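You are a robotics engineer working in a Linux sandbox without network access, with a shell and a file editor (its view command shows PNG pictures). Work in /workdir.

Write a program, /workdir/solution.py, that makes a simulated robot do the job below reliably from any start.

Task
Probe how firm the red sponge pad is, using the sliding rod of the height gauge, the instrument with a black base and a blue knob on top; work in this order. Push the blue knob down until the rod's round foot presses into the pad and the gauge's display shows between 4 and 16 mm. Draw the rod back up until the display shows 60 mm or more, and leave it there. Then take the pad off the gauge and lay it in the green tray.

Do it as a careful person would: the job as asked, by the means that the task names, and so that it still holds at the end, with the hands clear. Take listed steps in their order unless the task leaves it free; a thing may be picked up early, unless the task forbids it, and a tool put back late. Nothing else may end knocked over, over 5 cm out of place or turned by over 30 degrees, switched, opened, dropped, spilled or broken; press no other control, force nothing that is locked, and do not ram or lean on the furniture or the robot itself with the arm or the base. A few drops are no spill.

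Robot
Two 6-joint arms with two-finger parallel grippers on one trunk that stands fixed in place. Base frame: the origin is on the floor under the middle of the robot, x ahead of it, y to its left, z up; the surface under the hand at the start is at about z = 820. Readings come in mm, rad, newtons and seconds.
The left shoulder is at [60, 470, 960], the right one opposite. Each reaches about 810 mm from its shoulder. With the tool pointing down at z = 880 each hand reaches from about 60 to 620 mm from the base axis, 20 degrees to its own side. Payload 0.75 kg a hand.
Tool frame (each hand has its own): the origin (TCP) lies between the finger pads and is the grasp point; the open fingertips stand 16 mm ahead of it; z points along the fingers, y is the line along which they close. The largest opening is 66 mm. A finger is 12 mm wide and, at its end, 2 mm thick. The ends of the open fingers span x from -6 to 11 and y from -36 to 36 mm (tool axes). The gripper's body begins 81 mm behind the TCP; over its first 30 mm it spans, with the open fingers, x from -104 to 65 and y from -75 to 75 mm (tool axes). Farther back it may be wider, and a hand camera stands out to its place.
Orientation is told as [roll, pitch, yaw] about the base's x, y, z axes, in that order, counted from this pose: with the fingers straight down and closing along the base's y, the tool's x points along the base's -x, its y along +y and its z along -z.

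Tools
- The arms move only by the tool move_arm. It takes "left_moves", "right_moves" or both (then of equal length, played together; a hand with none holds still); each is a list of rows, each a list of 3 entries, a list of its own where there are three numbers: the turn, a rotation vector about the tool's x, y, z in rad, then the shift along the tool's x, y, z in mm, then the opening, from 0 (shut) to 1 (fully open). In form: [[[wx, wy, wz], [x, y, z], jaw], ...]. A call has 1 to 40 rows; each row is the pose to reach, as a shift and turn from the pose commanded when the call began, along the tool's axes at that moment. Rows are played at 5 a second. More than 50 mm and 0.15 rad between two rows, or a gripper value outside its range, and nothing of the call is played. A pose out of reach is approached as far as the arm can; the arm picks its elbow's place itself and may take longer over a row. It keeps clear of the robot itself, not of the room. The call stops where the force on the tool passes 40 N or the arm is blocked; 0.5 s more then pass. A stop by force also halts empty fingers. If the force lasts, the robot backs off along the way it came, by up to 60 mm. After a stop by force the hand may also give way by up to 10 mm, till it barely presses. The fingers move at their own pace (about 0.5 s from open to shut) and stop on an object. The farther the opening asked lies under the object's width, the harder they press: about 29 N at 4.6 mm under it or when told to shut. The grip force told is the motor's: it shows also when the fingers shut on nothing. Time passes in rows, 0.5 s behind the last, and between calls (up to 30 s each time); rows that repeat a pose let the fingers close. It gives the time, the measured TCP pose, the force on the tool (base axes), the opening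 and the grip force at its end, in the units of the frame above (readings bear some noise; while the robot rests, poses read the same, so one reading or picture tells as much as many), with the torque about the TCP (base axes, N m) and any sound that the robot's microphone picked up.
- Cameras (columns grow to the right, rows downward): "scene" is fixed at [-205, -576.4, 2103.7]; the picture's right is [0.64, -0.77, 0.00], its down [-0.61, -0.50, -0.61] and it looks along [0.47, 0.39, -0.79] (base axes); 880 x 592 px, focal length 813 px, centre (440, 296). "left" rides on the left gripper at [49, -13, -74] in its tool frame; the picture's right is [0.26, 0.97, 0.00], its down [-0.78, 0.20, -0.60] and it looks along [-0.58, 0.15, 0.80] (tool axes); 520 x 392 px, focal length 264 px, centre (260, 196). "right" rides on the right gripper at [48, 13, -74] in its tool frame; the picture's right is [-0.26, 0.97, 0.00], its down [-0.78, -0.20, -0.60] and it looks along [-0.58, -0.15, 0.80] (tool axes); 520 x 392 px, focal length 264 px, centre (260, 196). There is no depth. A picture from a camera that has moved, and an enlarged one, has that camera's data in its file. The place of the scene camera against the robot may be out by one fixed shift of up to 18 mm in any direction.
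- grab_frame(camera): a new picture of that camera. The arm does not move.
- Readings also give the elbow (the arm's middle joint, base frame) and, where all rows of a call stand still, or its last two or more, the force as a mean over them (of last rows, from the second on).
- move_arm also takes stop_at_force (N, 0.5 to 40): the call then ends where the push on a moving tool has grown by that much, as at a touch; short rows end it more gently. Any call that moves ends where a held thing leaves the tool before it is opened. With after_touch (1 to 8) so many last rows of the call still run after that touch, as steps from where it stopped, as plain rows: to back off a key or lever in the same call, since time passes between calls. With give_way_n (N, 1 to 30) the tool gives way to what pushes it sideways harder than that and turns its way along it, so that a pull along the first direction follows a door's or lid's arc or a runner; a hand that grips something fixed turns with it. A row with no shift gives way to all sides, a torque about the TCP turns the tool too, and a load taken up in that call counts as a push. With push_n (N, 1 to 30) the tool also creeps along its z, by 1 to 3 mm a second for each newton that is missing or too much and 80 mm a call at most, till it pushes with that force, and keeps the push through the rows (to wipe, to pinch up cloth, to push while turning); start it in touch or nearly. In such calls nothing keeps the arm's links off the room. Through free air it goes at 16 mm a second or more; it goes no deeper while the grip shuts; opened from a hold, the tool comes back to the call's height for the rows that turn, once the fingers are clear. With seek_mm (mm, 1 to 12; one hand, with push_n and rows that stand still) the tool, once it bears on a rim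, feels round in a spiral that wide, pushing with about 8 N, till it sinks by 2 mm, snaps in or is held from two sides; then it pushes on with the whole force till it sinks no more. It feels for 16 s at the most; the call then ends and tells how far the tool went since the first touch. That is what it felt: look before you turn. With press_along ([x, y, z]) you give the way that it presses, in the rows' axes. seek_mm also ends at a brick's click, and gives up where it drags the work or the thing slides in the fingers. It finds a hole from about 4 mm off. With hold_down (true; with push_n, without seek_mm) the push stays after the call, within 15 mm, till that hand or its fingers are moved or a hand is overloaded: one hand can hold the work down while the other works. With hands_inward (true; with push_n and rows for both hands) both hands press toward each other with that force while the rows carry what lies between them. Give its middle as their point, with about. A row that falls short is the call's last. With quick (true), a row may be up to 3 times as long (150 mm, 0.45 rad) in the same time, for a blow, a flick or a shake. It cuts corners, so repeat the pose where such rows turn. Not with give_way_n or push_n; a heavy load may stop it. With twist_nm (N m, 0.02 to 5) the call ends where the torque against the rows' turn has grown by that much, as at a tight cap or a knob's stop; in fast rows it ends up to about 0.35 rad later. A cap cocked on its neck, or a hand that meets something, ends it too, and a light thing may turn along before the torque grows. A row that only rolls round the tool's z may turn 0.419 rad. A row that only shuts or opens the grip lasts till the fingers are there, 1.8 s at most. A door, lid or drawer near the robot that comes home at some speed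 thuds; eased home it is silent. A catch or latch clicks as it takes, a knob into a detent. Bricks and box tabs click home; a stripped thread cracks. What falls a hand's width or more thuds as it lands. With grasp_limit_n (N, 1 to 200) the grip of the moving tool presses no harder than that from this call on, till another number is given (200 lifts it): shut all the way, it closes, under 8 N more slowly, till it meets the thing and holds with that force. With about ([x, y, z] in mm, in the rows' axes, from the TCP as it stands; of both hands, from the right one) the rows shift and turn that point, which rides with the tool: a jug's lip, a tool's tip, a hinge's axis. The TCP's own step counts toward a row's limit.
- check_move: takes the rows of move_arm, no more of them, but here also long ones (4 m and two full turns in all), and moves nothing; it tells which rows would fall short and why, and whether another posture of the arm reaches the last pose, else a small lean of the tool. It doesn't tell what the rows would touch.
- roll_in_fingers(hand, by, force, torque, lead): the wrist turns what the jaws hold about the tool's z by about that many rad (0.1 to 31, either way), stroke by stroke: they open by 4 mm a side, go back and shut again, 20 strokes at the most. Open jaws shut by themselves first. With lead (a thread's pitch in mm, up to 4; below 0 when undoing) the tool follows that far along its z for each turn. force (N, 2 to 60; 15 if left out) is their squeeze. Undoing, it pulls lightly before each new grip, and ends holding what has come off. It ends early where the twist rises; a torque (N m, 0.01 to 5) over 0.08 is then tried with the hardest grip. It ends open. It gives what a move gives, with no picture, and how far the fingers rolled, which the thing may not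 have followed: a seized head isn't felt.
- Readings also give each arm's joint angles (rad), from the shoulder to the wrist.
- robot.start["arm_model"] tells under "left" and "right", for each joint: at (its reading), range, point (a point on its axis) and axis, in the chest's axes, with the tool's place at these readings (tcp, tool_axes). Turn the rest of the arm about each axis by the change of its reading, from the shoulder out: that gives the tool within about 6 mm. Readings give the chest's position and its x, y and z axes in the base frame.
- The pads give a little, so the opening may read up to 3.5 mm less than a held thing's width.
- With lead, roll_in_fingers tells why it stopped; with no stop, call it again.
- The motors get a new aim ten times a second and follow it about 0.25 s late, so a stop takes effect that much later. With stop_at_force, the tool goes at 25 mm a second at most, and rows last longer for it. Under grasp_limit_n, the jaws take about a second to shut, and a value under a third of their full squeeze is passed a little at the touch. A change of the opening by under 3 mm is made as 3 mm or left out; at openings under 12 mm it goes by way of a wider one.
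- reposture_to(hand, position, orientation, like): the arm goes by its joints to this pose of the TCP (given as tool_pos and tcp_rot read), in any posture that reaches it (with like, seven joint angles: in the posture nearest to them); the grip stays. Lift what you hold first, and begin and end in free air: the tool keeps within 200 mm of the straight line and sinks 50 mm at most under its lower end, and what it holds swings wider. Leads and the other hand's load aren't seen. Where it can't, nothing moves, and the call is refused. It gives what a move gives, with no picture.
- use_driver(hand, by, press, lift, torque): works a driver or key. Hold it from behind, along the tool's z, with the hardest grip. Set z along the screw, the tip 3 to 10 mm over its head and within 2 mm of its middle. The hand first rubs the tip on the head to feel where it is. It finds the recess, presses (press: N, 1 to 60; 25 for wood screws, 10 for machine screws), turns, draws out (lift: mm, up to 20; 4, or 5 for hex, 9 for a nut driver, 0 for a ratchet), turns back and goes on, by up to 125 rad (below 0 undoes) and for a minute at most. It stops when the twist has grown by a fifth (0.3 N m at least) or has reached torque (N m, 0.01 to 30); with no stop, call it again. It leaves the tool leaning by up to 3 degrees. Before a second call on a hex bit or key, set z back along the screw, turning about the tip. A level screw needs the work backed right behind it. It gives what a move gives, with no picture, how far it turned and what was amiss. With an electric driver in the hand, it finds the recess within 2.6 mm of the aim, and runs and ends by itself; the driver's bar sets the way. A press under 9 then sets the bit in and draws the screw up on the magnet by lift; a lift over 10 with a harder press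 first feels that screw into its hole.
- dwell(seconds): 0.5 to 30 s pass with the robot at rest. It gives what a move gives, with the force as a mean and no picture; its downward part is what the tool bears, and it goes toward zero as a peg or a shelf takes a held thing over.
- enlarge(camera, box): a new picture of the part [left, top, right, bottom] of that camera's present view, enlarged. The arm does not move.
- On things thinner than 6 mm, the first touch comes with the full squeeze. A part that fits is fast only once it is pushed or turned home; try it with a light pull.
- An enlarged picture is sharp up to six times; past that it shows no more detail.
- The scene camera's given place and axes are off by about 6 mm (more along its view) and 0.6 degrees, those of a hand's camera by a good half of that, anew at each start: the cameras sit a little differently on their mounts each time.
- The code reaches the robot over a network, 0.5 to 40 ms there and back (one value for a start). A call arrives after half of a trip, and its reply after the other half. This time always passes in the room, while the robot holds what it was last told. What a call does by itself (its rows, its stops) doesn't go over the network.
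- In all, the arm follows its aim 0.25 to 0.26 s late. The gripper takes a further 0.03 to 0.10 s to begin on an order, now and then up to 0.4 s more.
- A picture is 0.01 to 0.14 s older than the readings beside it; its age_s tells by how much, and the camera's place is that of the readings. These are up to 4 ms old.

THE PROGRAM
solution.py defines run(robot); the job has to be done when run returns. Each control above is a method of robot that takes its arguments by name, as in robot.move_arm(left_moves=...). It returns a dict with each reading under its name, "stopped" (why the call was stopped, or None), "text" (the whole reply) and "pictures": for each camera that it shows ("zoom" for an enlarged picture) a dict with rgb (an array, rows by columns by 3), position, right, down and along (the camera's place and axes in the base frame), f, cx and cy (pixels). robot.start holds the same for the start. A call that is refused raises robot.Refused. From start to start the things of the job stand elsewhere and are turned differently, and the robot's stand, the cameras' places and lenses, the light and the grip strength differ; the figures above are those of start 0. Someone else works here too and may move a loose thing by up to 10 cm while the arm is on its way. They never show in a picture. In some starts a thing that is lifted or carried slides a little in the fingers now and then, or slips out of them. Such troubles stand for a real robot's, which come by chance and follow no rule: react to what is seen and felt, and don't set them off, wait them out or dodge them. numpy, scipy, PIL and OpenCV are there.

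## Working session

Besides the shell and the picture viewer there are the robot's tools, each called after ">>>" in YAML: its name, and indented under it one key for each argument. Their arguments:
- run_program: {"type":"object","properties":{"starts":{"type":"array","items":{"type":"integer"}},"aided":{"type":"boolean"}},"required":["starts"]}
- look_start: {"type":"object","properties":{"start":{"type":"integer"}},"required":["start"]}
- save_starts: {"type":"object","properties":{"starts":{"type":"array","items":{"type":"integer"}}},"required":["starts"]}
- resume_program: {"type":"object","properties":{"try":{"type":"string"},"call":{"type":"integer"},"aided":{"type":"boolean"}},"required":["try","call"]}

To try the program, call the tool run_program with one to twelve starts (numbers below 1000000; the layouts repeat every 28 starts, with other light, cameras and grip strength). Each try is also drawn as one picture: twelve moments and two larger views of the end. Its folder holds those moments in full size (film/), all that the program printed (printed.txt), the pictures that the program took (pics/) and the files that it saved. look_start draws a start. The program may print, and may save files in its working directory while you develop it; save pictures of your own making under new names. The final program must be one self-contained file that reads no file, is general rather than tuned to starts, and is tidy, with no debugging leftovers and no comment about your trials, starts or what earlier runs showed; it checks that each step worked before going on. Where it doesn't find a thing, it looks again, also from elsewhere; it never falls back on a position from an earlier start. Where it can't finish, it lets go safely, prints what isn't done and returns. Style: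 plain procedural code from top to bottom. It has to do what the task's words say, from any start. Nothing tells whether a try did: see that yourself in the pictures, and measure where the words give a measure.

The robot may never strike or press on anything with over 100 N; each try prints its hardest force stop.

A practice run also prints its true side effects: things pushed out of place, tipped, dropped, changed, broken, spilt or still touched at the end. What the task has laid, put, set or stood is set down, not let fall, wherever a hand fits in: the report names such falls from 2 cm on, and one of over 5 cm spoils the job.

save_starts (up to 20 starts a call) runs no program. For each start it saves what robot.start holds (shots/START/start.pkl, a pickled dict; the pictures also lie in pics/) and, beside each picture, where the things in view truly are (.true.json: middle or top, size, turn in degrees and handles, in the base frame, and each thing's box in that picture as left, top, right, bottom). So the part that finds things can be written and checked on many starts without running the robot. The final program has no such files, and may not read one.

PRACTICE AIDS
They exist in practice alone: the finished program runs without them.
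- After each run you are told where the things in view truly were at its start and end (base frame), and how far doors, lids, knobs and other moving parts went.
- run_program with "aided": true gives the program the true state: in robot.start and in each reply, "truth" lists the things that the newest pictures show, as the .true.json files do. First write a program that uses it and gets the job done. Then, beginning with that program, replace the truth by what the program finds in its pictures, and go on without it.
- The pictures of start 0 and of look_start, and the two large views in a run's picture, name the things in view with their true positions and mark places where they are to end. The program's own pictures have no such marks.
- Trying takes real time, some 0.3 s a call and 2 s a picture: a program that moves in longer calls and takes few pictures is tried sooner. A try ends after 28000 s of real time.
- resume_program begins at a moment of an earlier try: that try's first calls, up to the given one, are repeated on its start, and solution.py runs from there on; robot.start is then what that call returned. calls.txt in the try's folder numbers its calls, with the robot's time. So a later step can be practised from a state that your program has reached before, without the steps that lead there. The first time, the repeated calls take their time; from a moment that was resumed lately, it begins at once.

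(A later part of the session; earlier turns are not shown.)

```bash
cd /workdir; cat src/c_vis.py src/d_ocr.py; cat src/a_digits.py | cut -c1-140
```

```text
# ---------------------------------------------------------------- finding things in a picture

def sample(image, uv):
    return map_coordinates(image, [uv[..., 1] - 0.5, uv[..., 0] - 0.5], order=1, mode='nearest')


def colour_of(rgb, colour, near=None, part=None):
    """Mask of the pixels of that colour, and an image that steps sharply at their border.

    With the mask of a region, a pixel has to reach that part of the colour's strength in there.
    """
    r, g, b = cv2.GaussianBlur(np.float32(rgb), (0, 0), 0.8).transpose(2, 0, 1)
    if colour == 'red':
        purity, least, image = (r - np.maximum(g, b) - np.abs(g - b)) / (r + 25), 0.15, r - 0.6 * (g + b)
    elif colour == 'green':
        purity, least, image = (g - np.maximum(r, b)) / (g + 25), 0.15, g - np.maximum(r, b)
    else:
        purity, least, image = (b - np.maximum(r, g)) / (b + 25), 0.2, b - r
    if near is not None and np.any(purity * near > least):
        strength = purity * np.sqrt(np.max([r, g, b], axis=0))
        return cv2.GaussianBlur(strength, (0, 0), 1.2) > part * np.median(strength[purity * near > least]), image
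    return purity > least, image


def blobs(mask):
    """Outlines of the mask's patches, the largest first."""
    found = cv2.findContours(np.uint8(mask), cv2.RETR_EXTERNAL, cv2.CHAIN_APPROX_NONE)[0]
    return [c[:, 0] + 0.5 for c in sorted(found, key=cv2.contourArea, reverse=True) if len(c) >= 16]


def area(outline):
    return cv2.contourArea(np.float32(outline[:, :2]))


def silhouette(uv):
    return uv[cv2.convexHull(np.float32(uv), returnPoints=False)[:, 0]]


def filled(shape, uv):
    return cv2.fillConvexPoly(np.zeros(shape, np.float32), np.int32(np.round(silhouette(uv))), 1)


def steepest(image, points, normals, steps):
    """The points moved along their normals to where the image rises, and by how much it does."""
    profile = sample(image, points[:, None] + steps[None, :, None] * normals[:, None])
    weight = np.clip(np.gradient(profile, axis=1), 0, None) ** 2
    offset = weight @ steps / (weight.sum(1) + 1e-9)
    return points + normals * offset[:, None], profile[:, -1] - profile[:, 0]


def fine_outline(outlines, image):
    """Some hundred points of the outlines, to a part of a pixel, none from the picture's border."""
    points = []
    for outline in outlines:
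        along = np.roll(outline, -4, 0) - np.roll(outline, 4, 0)
        normals = along[:, ::-1] * [-1, 1] / (np.linalg.norm(along, axis=1)[:, None] + 1e-9)
        normals *= np.sign(((outline - outline.mean(0)) * normals).sum())
        inside = np.all((outline > 2) & (outline < np.array(image.shape[::-1]) - 2), axis=1)
        points.append(steepest(-image, outline, normals, np.arange(-4, 2.6, 0.25))[0][inside])
    points = np.vstack(points)
    return points[::len(points) // 300 + 1]


def outside_by(uv, outline):
    """How far each point of the outline lies outside the silhouette of uv."""
    hull = silhouette(uv)
    sides = np.roll(hull, -1, 0) - hull
    normals = sides[:, ::-1] * [1, -1] / (np.linalg.norm(sides, axis=1)[:, None] + 1e-9)
    return (outline @ normals.T - (hull * normals).sum(1)).max(1)


def fit_shape(cam, outline, shape, pose, rise=100.0, tilt=5.0):
    """The pose, near the given one, in which the shape's silhouette follows the outline.

    rise and tilt say how far it may leave the given height and slope. Returns that pose
    and the share of the outline that it explains.
    """
    def changed(x):
        return pose[0] + x[:3], pose[1] @ Rotation.from_rotvec(x[3:], degrees=True).as_matrix()

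    def gaps(x):
        return outside_by(project(cam, placed(changed(x), shape)), outline)

    def misfit(x, scale):
        gap = gaps(x)
        softened = scale * np.sign(gap) * np.sqrt(np.log1p((gap / scale) ** 2))
        return np.r_[softened * np.where(gap > 0, 1.4, 1), x[2] / rise, x[3:5] / tilt, x[5] / 200]

    x = np.zeros(6)
    if len(outline) < 10:
        return pose, 0.0
    for scale in (5, 1):
        x = least_squares(misfit, x, args=(scale,), max_nfev=60).x
    gap = gaps(x)
    return changed(x), np.mean(np.abs(gap) < 1.5) - np.mean(gap > 3)


def find_lying(pic, colour, shape, z, least_share):
    """Pose of the coloured thing within reach that lies about level at height z, or None."""
    mask, image = colour_of(pic['rgb'], colour)
    length, width = np.ptp(shape, axis=0)[:2]
    patches = []
    for outline in blobs(mask):
        points = cast(pic, outline, z)
        cover = area(points) / length / width
        if 0.04 < cover < 2 and within_reach(points.mean(0)):
            patches.append((outline, points.mean(0), cover))
    best, best_share = None, least_share
    for middle in [middle for _, middle, cover in patches if cover > 0.25]:
        parts = [outline for outline, at, _ in patches if np.linalg.norm(at - middle) < 0.7 * length]
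        (x, y), _, angle = cv2.minAreaRect(np.float32(cast(pic, np.vstack(parts), z)[:, :2]))
        for yaw in angle + np.arange(0, 180, 45):
            guess = np.array([x, y, z]), turn('z', yaw)
            pose, share = fit_shape(pic, fine_outline(parts, image), shape, guess, pic['rise'], 0.05)
            if share > best_share:
                best, best_share = (np.r_[pose[0][:2], z], pose[1]), share
    return best


def find_tray(pic):
    return find_lying(pic, 'green', TRAY_SHAPE, TABLE_Z + TRAY[2] / 2, 0.35)


def tray_has_moved(pic, tray):
    """Whether the tray shows beyond its known outline. An arm that hides a part of it does not matter."""
    known = silhouette(project(pic, placed(tray, TRAY_SHAPE)))
    gaps = [outside_by(known, outline) for outline in blobs(colour_of(pic['rgb'], 'green')[0])
            if area(outline) > 0.1 * area(known)]
    return any(gap.min() < 0 and np.mean(gap > 4) > 0.05 for gap in gaps)


def match_knob(pic, mask, knob, within):
    """The best match for the knob's silhouette near where that point shows: its score and place."""
    middle = project(pic, knob)
    rim = project(pic, knob + KNOB_SHAPE) - middle
    n = int(np.abs(rim).max() * 1.3) + 2
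    inner = filled((2 * n + 1, 2 * n + 1), rim + n)
    outer = filled(inner.shape, 1.3 * rim + n) - inner
    scores = cv2.filter2D(np.float32(mask), -1, inner / inner.sum() - outer / outer.sum())
    depth = (knob - pic['position']) @ pic['along']
    v, u = np.indices(scores.shape) + 0.5
    scores[np.hypot(u - middle[0], v - middle[1]) > within * pic['f'] / depth] = -1
    k = np.argmax(scores)
    return scores.flat[k], pic['position'] + depth * rays(pic, [u.flat[k], v.flat[k]])


def find_gauge(pic, reading):
    """Pose of the gauge, known by a blue knob with a line of lit text under it, or None."""
    z = TABLE_Z + KNOB_AT_ZERO + reading
    mask = colour_of(pic['rgb'], 'blue')[0]
    lit = colour_of(pic['rgb'], 'green')[0] & (pic['rgb'][..., 1] > 70)
    lit = cast(pic, np.argwhere(lit)[:, ::-1] + 0.5, TABLE_Z + DISPLAY[2])[:, :2]
    best, best_score = None, 0.45
    for outline in blobs(mask):
        points = cast(pic, outline, z)
        if not (0.5 < area(points) / KNOB[0] ** 2 < 3 and within_reach(points.mean(0))):
            continue
        score, knob = match_knob(pic, mask, points.mean(0), KNOB[0] / 2)
        text = lit[np.linalg.norm(lit - knob[:2], axis=1) < 55]
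        if score > best_score and len(text) > 12:
            spread, directions = np.linalg.eigh(np.cov(text.T))
            if 10 ** 2 < spread[1] < 22 ** 2 and spread[0] < spread[1] / 2:
                back = directions[:, 0] * np.sign(directions[:, 0] @ (knob - pic['position'])[:2])
                best, best_score = (np.r_[knob[:2], TABLE_Z], turn('z', heading(back))), score
    return best


def refine_knob(pic, knob):
    """Where a hand's picture shows the knob that is expected near that point, or None."""
    mask, image = colour_of(pic['rgb'], 'blue')
    guesses = [pic['position'] + (knob - pic['position']) * k for k in (0.8, 0.9, 1, 1.1, 1.25)]
    score, knob = max((match_knob(pic, mask, guess, 50) for guess in guesses), key=lambda m: m[0])
    outlines = blobs(mask * filled(mask.shape, project(pic, knob + 1.3 * KNOB_SHAPE)))
    if score < 0.4 or not outlines:
        return None
    pose, share = fit_shape(pic, fine_outline(outlines[:1], image), KNOB_SHAPE, (knob, np.eye(3)))
    return pose[0] if share > 0.6 else knob


def refine_pad(pic, pad, on_gauge, roughly=False):
    """Pose of the pad that a hand's picture shows near the given one, and how well it fits.

    The gauge's base mirrors the pad, so red is judged strictly there. Elsewhere its shaded sides
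    are pale, so red is judged loosely, or only the upper face is taken.
    """
    size = pic['rgb'].shape[:2]
    expected = silhouette(project(pic, placed(pad, PAD_SHAPE)))
    slack = (70 if roughly else 10) * pic['f'] / np.linalg.norm(pad[0] - pic['position'])
    fits = [(pad, 0.0)]
    for part, shape in ([(0.35, PAD_SHAPE), (0.5, PAD_SHAPE), (0.62, PAD_SHAPE)] if on_gauge else
                        [(0.1, PAD_SHAPE), (0.2, PAD_SHAPE), (0.62, PAD_FACE)]):
        mask, image = colour_of(pic['rgb'], 'red', filled(size, expected), part)
        parts = [outline for outline in blobs(mask) if area(outline) > 0.06 * area(expected)
                 and outside_by(expected, outline.mean(0)[None])[0] < slack]
        if sum(map(area, parts)) > 0.25 * area(expected):
            middle = (parts[0].min(0) + parts[0].max(0)) / 2
            centre = pic['position'] + (pad[0] - pic['position']) @ pic['along'] * rays(pic, middle)
            pose, share = fit_shape(pic, fine_outline(parts, image), shape, (centre, pad[1]) if roughly else pad)
            region = filled(size, project(pic, placed(pose, shape)))
            fits.append((pose, share * min(1, 1.2 * np.sum(mask * region) / (region.sum() + 1))))
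    return max(fits, key=lambda fit: fit[1])


def calibrate_camera(pic, tool, hand):
    """A hand camera's place in tool axes, set right by how the open fingers show, and how surely."""
    cam = {**pic, **{axis: pic[axis] @ tool[1] for axis in ('right', 'down', 'along')},
           'position': local(tool, pic['position'])}
    grey = cv2.GaussianBlur(np.float32(pic['rgb']).mean(2), (0, 0), 0.6)
    grey /= np.percentile(grey, 75) + 1e-6
    points, normals = [], []
    for corners in FINGER_OUTLINES * [1, 1 if hand == 'right' else -1, 1]:
        uv = project(cam, corners)
        for k in range(3):
            normal = unit(uv[k + 1] - uv[k])[::-1] * [1, -1]
            normals += [normal * np.sign(normal @ (uv[k:k + 2].mean(0) - uv.mean(0)))] * 10
            points += [corners[k] + s * (corners[k + 1] - corners[k]) for s in np.linspace(0.15, 0.85, 10)]
    points, normals = np.array(points), np.array(normals)

    shifts = np.array(list(itertools.product(np.arange(-9, 9.1, 0.75), repeat=3)))
    uv = project(cam, points - shifts[:, None])
    contrast = np.clip(sample(grey, uv + 2 * normals) - sample(grey, uv - 2 * normals), -0.4, 0.4)
    shift = shifts[np.argmax(contrast.mean(1))]
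    edges, step = steepest(grey, project(cam, points - shift), normals, np.arange(-4, 4.1, 0.25))
    clear = step > 0.25

    def misfit(s):
        return np.r_[((project(cam, points - s) - edges) * normals).sum(1)[clear], 0.1 * s]

    cam['position'] = cam['position'] + least_squares(misfit, shift, loss='soft_l1', f_scale=0.4).x
    return cam, clear.mean()


# ---------------------------------------------------------------- reading the display

def glyphs_in(ink, level):
    """The characters of a level line of text, each cut out tightly, from left to right."""
    marked = ink > level
    ends = np.flatnonzero(np.diff(np.r_[0, marked.any(0), 0])).reshape(-1, 2)
    cuts = []
    for left, right in ends:
        rows = np.flatnonzero(marked[:, left:right].any(1))
        cuts.append(ink[rows[0]:rows[-1] + 1, left:right])
    return cuts


def character(glyph, line_height):
    """The digit, point or m that the glyph is, or a question mark."""
    if len(glyph) < 0.4 * line_height:
        return '.'
    if glyph.shape[1] > len(glyph) and len(glyph) < 0.9 * line_height:
        return 'm'
    small = cv2.resize(glyph, DIGITS.shape[:0:-1], interpolation=cv2.INTER_AREA)
    likeness = [np.corrcoef(small.ravel(), digit.ravel())[0, 1] for digit in DIGITS]
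    return str(np.argmax(likeness)) if max(likeness) > 0.75 else '?'


def display_lines(pic, gauge):
    """Brightness in each green window near the gauge's display, as if seen from straight ahead."""
    side, up = np.meshgrid(np.arange(90, -90, -0.25), np.arange(70, -70, -0.25))
    uv = project(pic, placed(gauge, DISPLAY + np.stack([0 * side, side, up], -1)))
    front = cv2.remap(pic['rgb'], np.float32(uv - 0.5), None, cv2.INTER_LINEAR)
    bright = cv2.GaussianBlur(np.float32(front).mean(2), (0, 0), 0.6)
    for window in blobs(colour_of(front, 'green')[0])[:3]:
        middle, size, angle = cv2.minAreaRect(np.float32(window))
        if max(size) > 160 and min(size) > 30:
            level = cv2.getRotationMatrix2D(middle, (angle + 45) % 90 - 45, 1)
            line = cv2.getRectSubPix(cv2.warpAffine(bright, level, bright.shape[::-1]),
                                     (int(max(size) * 0.96), int(max(size) * 0.25)), middle)
            dark, light = np.percentile(line, [20, 97])
            yield (line - dark) / (light - dark + 1e-6)


def display_value(pic, gauge):
    """The number that the gauge's display shows in the picture, or None."""
    votes = []
    for ink in display_lines(pic, gauge):
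        for level in (0.45, 0.55, 0.65, 0.75):
            glyphs = glyphs_in(ink, level)
            text = ''.join(character(glyph, max(map(len, glyphs))) for glyph in glyphs)
            votes += re.findall(r'^(\d\d?\.\d\d)mm?$', text)
    return float(max(votes, key=votes.count)) if votes else None

# The display's digits 0 to 9, in four shades.
DIGIT_ROWS = """
    .-+##+-. .-+##-.. .-+##+-. .-+##+-. ....+#+. -######- ..++#+-. +######+ .-+##++. .-+##+-.
    -+#####- -+###-.. -######- -######- ...+##+. +##++++- .+#####- +######+ -##++##- -######-
    -#+--+#+ +++##-.. +#+--+#+ +#+--+#+ ..-###+. +#+..... -##--++- .-.--+#+ +#+..+#+ +#+--+#+
    +#+..-#+ -.-##-.. ---..-#+ ---..+#+ ..+#+#+. +#+..... +#+..... ....-#+- +#+..+#+ ##-..+#+
    ##-..-## ..-##-.. .....+#+ ...--+#- .-#+-#+. +#++#+-. +#++++-. ....+#-. -##--+#- ##-..+##
    ##-..-## ..-##-.. ....+##- ..-###+. .++.-#+. +######- #######- ...-#+.. .+####+. +#+--###
    ##-..-## ..-##-.. ..-+##-. ..-+##+- -#-.-#+. +++--+#+ ##+--+#+ ...##-.. -+#++##- -#######
    ##-..-#+ ..-##-.. .-+#+-.. ....-+#+ ##--+#+- .....-## ##-..-## ..-#+... +#+..+#+ .-++--#+
    +#-..+#+ ..-##-.. .+#+-... -+-..-## ######## --...-## +#+..-## ..+#+... ##-..-## .....+#+
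    +#+--+#- ..-##-.. +##----- +#+..+## ---++#+- +#+--+#+ +#+--+#+ .-##-... +#+..+#+ -+-.-##-
    -#####+. +++###++ #######+ +######+ ....-#+. +######- -######- .-##-... +##++##+ +#####+.
    .-+##+-. ++##+##+ ++##+#++ .++##++. ....-#+. .++#++-. .-+##+-. .-#+.... .-+##+-. .+###+-."""
DIGITS = np.reshape(['.-+#'.index(shade) for shade in ''.join(DIGIT_ROWS.split())], (12, 10, 8)).swapaxes(0, 1)


class Trouble(Exception):
    """A step did not work out."""
```

```bash
cd /workdir; cat dev/x7.py; cat src/z_debug.py; cat dev/tr.sh; for s in 2 7 24 25 3; do echo == $s; cat runs/023_start$s/printed.txt | head -40; done
```

```text
_probe = probe_pad
def probe_pad(job):
    if not _S:
        _S.append(1)
        pad = survey(job)
        rng = np.random.default_rng(int(job.robot.start['pictures']['scene']['rgb'].sum()))
        def spot(job, hand, pinch):
            kind = rng.choice(['table', 'base'], p=[.8, .2])
            c = placed(job.gauge, [-125, rng.uniform(-40, 20), 8]) if kind == 'table' else placed(job.gauge, [-25, rng.choice([-1, 1]) * 42, 48])
            print('PUT', kind, c)
            return (c, turn('z', rng.uniform(-15, 15)) @ pad[1]), pinch
        shift_pad(job, pad, spot, ['right'], ALL_DIPS); job.laid = False
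        survey(job); print('NOW', f"[{_T['n']}]", _tp())
    _probe(job)
    _S.append(1); print('PROBED', f"[{_T['n']}]", _tp())
_S = []

_pinch = pinch_pad
def pinch_pad(job, *a):
    r = _pinch(job, *a)
    if len(_S) == 2:
        _S.append(1); ang = np.random.default_rng(int(job.readings['time'] * 10)).uniform(0, 360)
        job.tray = job.tray[0] + 70 * turn('z', ang)[:, 0], turn('z', 20) @ job.tray[1]; print('TRAY FAKED', round(ang))
    return r


import pickle as _pk
np.set_printoptions(suppress=True, precision=1, linewidth=220)
_T = {}; _L = []
def _wrap(name, after):
    f = globals()[name]
    def g(*a, **k):
        try:
            r = f(*a, **k)
        except Trouble as e:
            after(None, *a, **k); print('   !!', name, e); raise
        after(r, *a, **k)
        if name in ('refine_pad', 'refine_knob', 'display_value', 'hand_picture'): _L.append((name, _T['n'], a if name != 'hand_picture' else (a[1], tool_pose(*a)), k, r, _T.get('scouring pad')))
        return r
    globals()[name] = g
def _ypr(R): return Rotation.from_matrix(R).as_euler('xyz', degrees=True)
def _m(r, job, hand, pose, step=0, rest=0):
    p, R = tool_pose(job, hand); d = job.readings
    print(f" [{_T['n']}] t={d['time']:.1f}", hand[0], 'to', pose[0], 'err', p - pose[0], np.degrees(Rotation.from_matrix(R @ pose[1].T).as_rotvec()), 'F', d[hand + '_wrist_force'], 'w', d[hand + '_grip_width'], d[hand + '_grasp_force'], 'j', np.degrees(d[hand + '_joint angles'])[4:].round(), (d['stopped'] or '')[:90], [l[:120] for l in d['text'].split('\n') if 'reach' in l or 'sound' in l or 'hear' in l] or '')
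_wrap('move', _m)
_wrap('touch_down', lambda r, job, hand, t=None: (print('   touch', t), _m(r, job, hand, tool_pose(job, hand))))
_fs = fit_shape
def fit_shape(*a, **k):
    r = _fs(*a, **k); _T.setdefault('sh', []).append(round(float(r[1]), 2)); return r
def _sh():
    return _T.pop('sh', [])
def _tp():
    t = _T.get('scouring pad'); return '' if not t else f"TRUE {t['centre']} {[c[2] for c in t.get('corners', [])]}"
_wrap('refine_pad', lambda r, pic, pad, on_gauge, roughly=False: print(f" [{_T['n']}]   pad", r[0][0], r[0][0] - pad[0], _ypr(r[0][1]), round(r[1], 2), _sh() and '', _tp()))
_wrap('refine_knob', lambda r, pic, k: print(f" [{_T['n']}]   knob", r, None if r is None else r - k, _sh()))
_wrap('find_lying', lambda r, pic, c, s, z, least: print(f" [{_T['n']}]   find", c, r and (r[0], round(heading(r[1][:, 0]), 1)), max(_sh(), default=None)))
_wrap('find_gauge', lambda r, pic, c: print(f" [{_T['n']}]   gauge", r and (r[0], round(heading(r[1][:, 0]), 1))))
_wrap('display_value', lambda r, pic, g: print(f" [{_T['n']}]   display", r))
_wrap('calibrate_camera', lambda r, pic, t, h: print('   cam', h, r[0]['position'], r[1]))
_wrap('choose_pinch', lambda r, *a: print('   pinch', r))
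_wrap('check_hold', lambda r, job: print(f" [{_T['n']}]   hold", job.holder, 'offset', job.offset.get(job.holder), _tp()))
def _sp(r, job, hand, pinch, centres, room_at):
    if r is None: print('   spot none'); return
    t = pinch_pose(*r)
    print('   spot', r[0][0], 'yaw', round(heading(r[0][1][:, 0])), 'dip', r[1][2], 'room', room_at(r[0][0][None], r[0][1]), 'gap', round(float(clearance(job, t, 830))), 'strain', round(float(strain(hand, t)), 1))
_wrap('choose_spot', _sp)
_wrap('tray_has_moved', lambda r, *a: print(f" [{_T['n']}]   tray moved", r))
_wrap('choose_sweep', lambda r, job, c: print('   sweep', c, r and (r[0], r[1][:, 2], r[2][-1] + r[1] @ FINGERTIP, r[3][2] + r[1] @ FINGERTIP, r[3][-1] + r[1] @ FINGERTIP)))
_wrap('hand_picture', lambda *a: 0)
class _R:
    def __init__(s, r): s.r = r; s.start = r.start; s.Refused = r.Refused; _T['n'] = 0
    def __getattr__(s, n):
        def f(**k):
            r = getattr(s.r, n)(**k); _T['n'] += 1
            for t in r.get('truth', []) if r.get('pictures') else []: _T[t['name']] = t
            return r
        return f
_run = run
def run(robot):
    import io, contextlib
    out = io.StringIO()
    try:
        with contextlib.redirect_stdout(out): _run(_R(robot))
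    finally:
        open('trace.txt', 'w').write(out.getvalue()); _pk.dump(_L, open('log.pkl', 'wb'))
        print('\n'.join(l for l in out.getvalue().split('\n') if not l.startswith(' ')))
_wrap('sag_of', lambda r, job: print(f" [{_T['n']}]   sag", r, _tp()))
#!/bin/sh
# tr.sh RUN FROM TO
awk -v a=$2 -v b=$3 '{ if (match($0,/^ \[[0-9]+\]/)) { n=substr($0,3,RLENGTH-3)+0 } if (n>=a && n<=b) print }' runs/$1/trace.txt | sed 's/np.float64//g; s/array//g; s/  */ /g; s/ j \[.*\] *$//' | cut -c1-${4:-175}
== 2
PUT table [ 411.4 -220.2  828. ]
NOW [35] TRUE [414.0, -236.0, 828.0] [829.0, 829.0, 829.0, 827.0]
The rod is up: the display shows 68.6 mm.
The pad is not under the foot; putting it back.
The pad is not under the foot; putting it back.
Trying to press the rod into the pad: the right arm stopped in row 2 (right hand): the force on the tool passed its limit at 40 N (the readings are from after the stop); the commanded pose is now the measured one.
The rod is up: the display shows 68.6 mm.
The pad is not under the foot; putting it back.
The pad does not lie free and flat; pushing it clear.
The pad is not under the foot; putting it back.
Trying to press the rod into the pad: the right arm falls short.
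The rod is up: the display shows 68.5 mm.
The pad is not under the foot; putting it back.
The pad does not lie free and flat; pushing it clear.
The pad is not under the foot; putting it back.
The pad is not under the foot; putting it back.
Trying to press the rod into the pad: the pad is not under the foot.
The rod is up: the display shows 68.5 mm.
The pad is not under the foot; putting it back.
The pad is not under the foot; putting it back.
The pad is not under the foot; putting it back.
Trying to press the rod into the pad: the pad is not under the foot.
The rod is up: the display shows 68.5 mm.
The pad is not under the foot; putting it back.
The pad is not under the foot; putting it back.
The pad is not under the foot; putting it back.
Trying to press the rod into the pad: the pad is not under the foot.
The rod is up: the display shows 68.5 mm.
The pad is not under the foot; putting it back.
The pad is not under the foot; putting it back.
The pad is not under the foot; putting it back.
Trying to press the rod into the pad: the pad is not under the foot.
Not done: press the rod into the pad; draw the rod back up; lay the pad in the tray; see that the rod is still up; take the hands clear.

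== 7
PUT base [ 503.7 -227.4  868. ]
Trying to press the rod into the pad: the pad is not in the fingers.
The rod is up: the display shows 70.0 mm.
The pad is not under the foot; putting it back.
The pad does not lie free and flat; pushing it clear.
The pad is not under the foot; putting it back.
The pad does not lie free and flat; pushing it clear.
The pad is not under the foot; putting it back.
The pad does not lie free and flat; pushing it clear.
Trying to press the rod into the pad: the pad is not under the foot.
The rod is up: the display shows 70.0 mm.
The pad is not under the foot; putting it back.
The pad does not lie free and flat; pushing it clear.
The pad is not under the foot; putting it back.
The pad does not lie free and flat; pushing it clear.
The pad is not under the foot; putting it back.
The pad does not lie free and flat; pushing it clear.
Trying to press the rod into the pad: the pad is not under the foot.
The rod is up: the display shows 70.0 mm.
The pad is not under the foot; putting it back.
The pad does not lie free and flat; pushing it clear.
The pad is not under the foot; putting it back.
The pad does not lie free and flat; pushing it clear.
The pad is not under the foot; putting it back.
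The pad does not lie free and flat; pushing it clear.
Trying to press the rod into the pad: the pad is not under the foot.
The rod is up: the display shows 70.0 mm.
The pad is not under the foot; putting it back.
The pad does not lie free and flat; pushing it clear.
The pad is not under the foot; putting it back.
The pad does not lie free and flat; pushing it clear.
The pad is not under the foot; putting it back.
The pad does not lie free and flat; pushing it clear.
Trying to press the rod into the pad: the pad is not under the foot.
The rod is up: the display shows 70.0 mm.
The pad is not under the foot; putting it back.
The pad does not lie free and flat; pushing it clear.
The pad is not under the foot; putting it back.
The pad does not lie free and flat; pushing it clear.
The pad is not under the foot; putting it back.
== 24
PUT table [ 396.4 -222.4  828. ]
NOW [38] TRUE [408.0, -197.0, 828.0] [827.0, 829.0, 829.0, 829.0]
The rod is up: the display shows 68.5 mm.
The pad is not under the foot; putting it back.
The pad is not under the foot; putting it back.
Trying to press the rod into the pad: the right arm falls short.
The rod is up: the display shows 68.5 mm.
The pad is not under the foot; putting it back.
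The pad does not lie free and flat; pushing it clear.
The pad is not under the foot; putting it back.
Trying to press the rod into the pad: the pad is not in the fingers.
The rod is up: the display shows 68.5 mm.
The pad is not under the foot; putting it back.
Trying to press the rod into the pad: the pad is not in the fingers.
The rod is up: the display shows 68.5 mm.
The pad is not under the foot; putting it back.
Trying to press the rod into the pad: the pad is not in the fingers.
The rod is up: the display shows 68.5 mm.
The pad is not under the foot; putting it back.
Trying to press the rod into the pad: the pad is not in the fingers.
The rod is up: the display shows 68.5 mm.
The pad is not under the foot; putting it back.
Trying to press the rod into the pad: the pad is not in the fingers.
Not done: press the rod into the pad; draw the rod back up; lay the pad in the tray; see that the rod is still up; take the hands clear.

== 25
PUT table [ 417.8 -298.4  828. ]
NOW [37] TRUE [399.0, -294.0, 828.0] [829.0, 829.0, 829.0, 827.0]
The rod is up: the display shows 68.5 mm.
The pad is not under the foot; putting it back.
The pad does not lie free and flat; pushing it clear.
The pad is not under the foot; putting it back.
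The pad does not lie free and flat; pushing it clear.
The pad is not under the foot; putting it back.
The pad does not lie free and flat; pushing it clear.
Trying to press the rod into the pad: the pad is not under the foot.
The rod is up: the display shows 68.5 mm.
The pad is not under the foot; putting it back.
The pad does not lie free and flat; pushing it clear.
The pad is not under the foot; putting it back.
The pad does not lie free and flat; pushing it clear.
The pad is not under the foot; putting it back.
The pad does not lie free and flat; pushing it clear.
Trying to press the rod into the pad: the pad is not under the foot.
The rod is up: the display shows 68.5 mm.
The pad is not under the foot; putting it back.
The pad does not lie free and flat; pushing it clear.
The pad is not under the foot; putting it back.
The pad does not lie free and flat; pushing it clear.
The pad is not under the foot; putting it back.
The pad does not lie free and flat; pushing it clear.
Trying to press the rod into the pad: the pad is not under the foot.
The rod is up: the display shows 68.5 mm.
The pad is not under the foot; putting it back.
The pad does not lie free and flat; pushing it clear.
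The pad is not under the foot; putting it back.
The pad does not lie free and flat; pushing it clear.
The pad is not under the foot; putting it back.
The pad does not lie free and flat; pushing it clear.
Trying to press the rod into the pad: the pad is not under the foot.
The rod is up: the display shows 68.5 mm.
The pad is not under the foot; putting it back.
The pad does not lie free and flat; pushing it clear.
The pad is not under the foot; putting it back.
The pad does not lie free and flat; pushing it clear.
The pad is not under the foot; putting it back.
== 3
PUT table [ 466.9 -233.3  828. ]
NOW [38] TRUE [442.0, -227.0, 828.0] [829.0, 829.0, 829.0, 827.0]
The rod is up: the display shows 68.5 mm.
The pad is not under the foot; putting it back.
Rod pressed down: the display shows 12.7 mm.
PROBED [103] TRUE [571.0, -211.0, 867.0] [869.0, 862.0, 862.0, 867.0]
The rod is up: the display shows 65.6 mm.
TRAY FAKED 335
Trying to lay the pad in the tray: there is no place within reach for the pad.
The pad lies in the tray.
The rod is up: the display shows 65.4 mm.
Done.
```

```bash
cd /workdir; cat dev/t9.py; cat dev/edit.py
```

```text
import sys,pickle,numpy as np,time
sys.path.insert(0,'/workdir')
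import main as M
from types import SimpleNamespace as NS
np.set_printoptions(suppress=True,precision=0)
for s in range(28):
    st=pickle.load(open(f'shots/{s}/start.pkl','rb')); pic={**st['pictures']['scene'],'rise':.1}
    job=NS(readings=dict(st),offset={h:np.zeros(3) for h in M.SHOULDERS}); job.home={h:M.tool_pose(job,h) for h in M.SHOULDERS}
    job.gauge=M.find_gauge(pic,68.7); job.tray=M.find_tray(pic); pad=M.find_pad(job,pic)
    t=time.time(); room=0; hand,pinch=M.choose_pinch(job,pad,['left','right'],M.ALL_DIPS); t1=time.time()-t
    cur=M.pinch_pose(M.at_carry_height(job,pad),pinch,20,0); tp=M.tool_pose; M.tool_pose=lambda j,h:cur; cur=M.pinch_pose(M.before_gauge(job,hand,pinch,pad[1]),pinch)
    ok=M.passable(hand,[M.pinch_pose(pad,pinch),M.pinch_pose(M.at_carry_height(job,pad),pinch,20,0),cur])
    spot=M.spot_in_tray(job,hand,pinch); tag='tray'
    if spot is None: spot=M.spot_on_table(job,hand,pinch); tag='TABLE'
    M.tool_pose=tp
    o=f"{s} {hand} room {room:.0f} az {M.heading(M.pinch_pose(pad,pinch)[1][:,2]):.0f} dip {pinch[2]} out {ok} {M.heading(cur[1][:,2]):.0f} {tag}"
    if spot: o+=f" {spot[0][0]} dip {spot[1][2]} room {M.room_in_tray(job,*spot[0]):.0f} strain {M.strain(hand,M.pinch_pose(*spot)):.0f}"
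    if spot and tag=='TABLE':
        r=0; h,p=M.choose_pinch(job,spot[0],['left','right'],M.ALL_DIPS); cur=M.pinch_pose(M.at_carry_height(job,spot[0]),p); M.tool_pose=lambda j,h:cur
        s2=M.spot_in_tray(job,h,p); M.tool_pose=tp
        o+=f" -> {h} dip {p[2]} room {r:.0f} {s2 and (s2[0][0],s2[1][2])}"
    print(o,f'{t1:.1f}s {time.time()-t-t1:.1f}s')
def sub(path, old, new, count=1):
    s = open(path).read()
    assert s.count(old) >= 1, (path, old)
    open(path, 'w').write(s.replace(old, new, count))
def cut(path, start, end, new=''):
    s = open(path).read()
    a = s.index(start); b = s.index(end, a) if end else len(s)
    open(path, 'w').write(s[:a] + new + s[b:])
```

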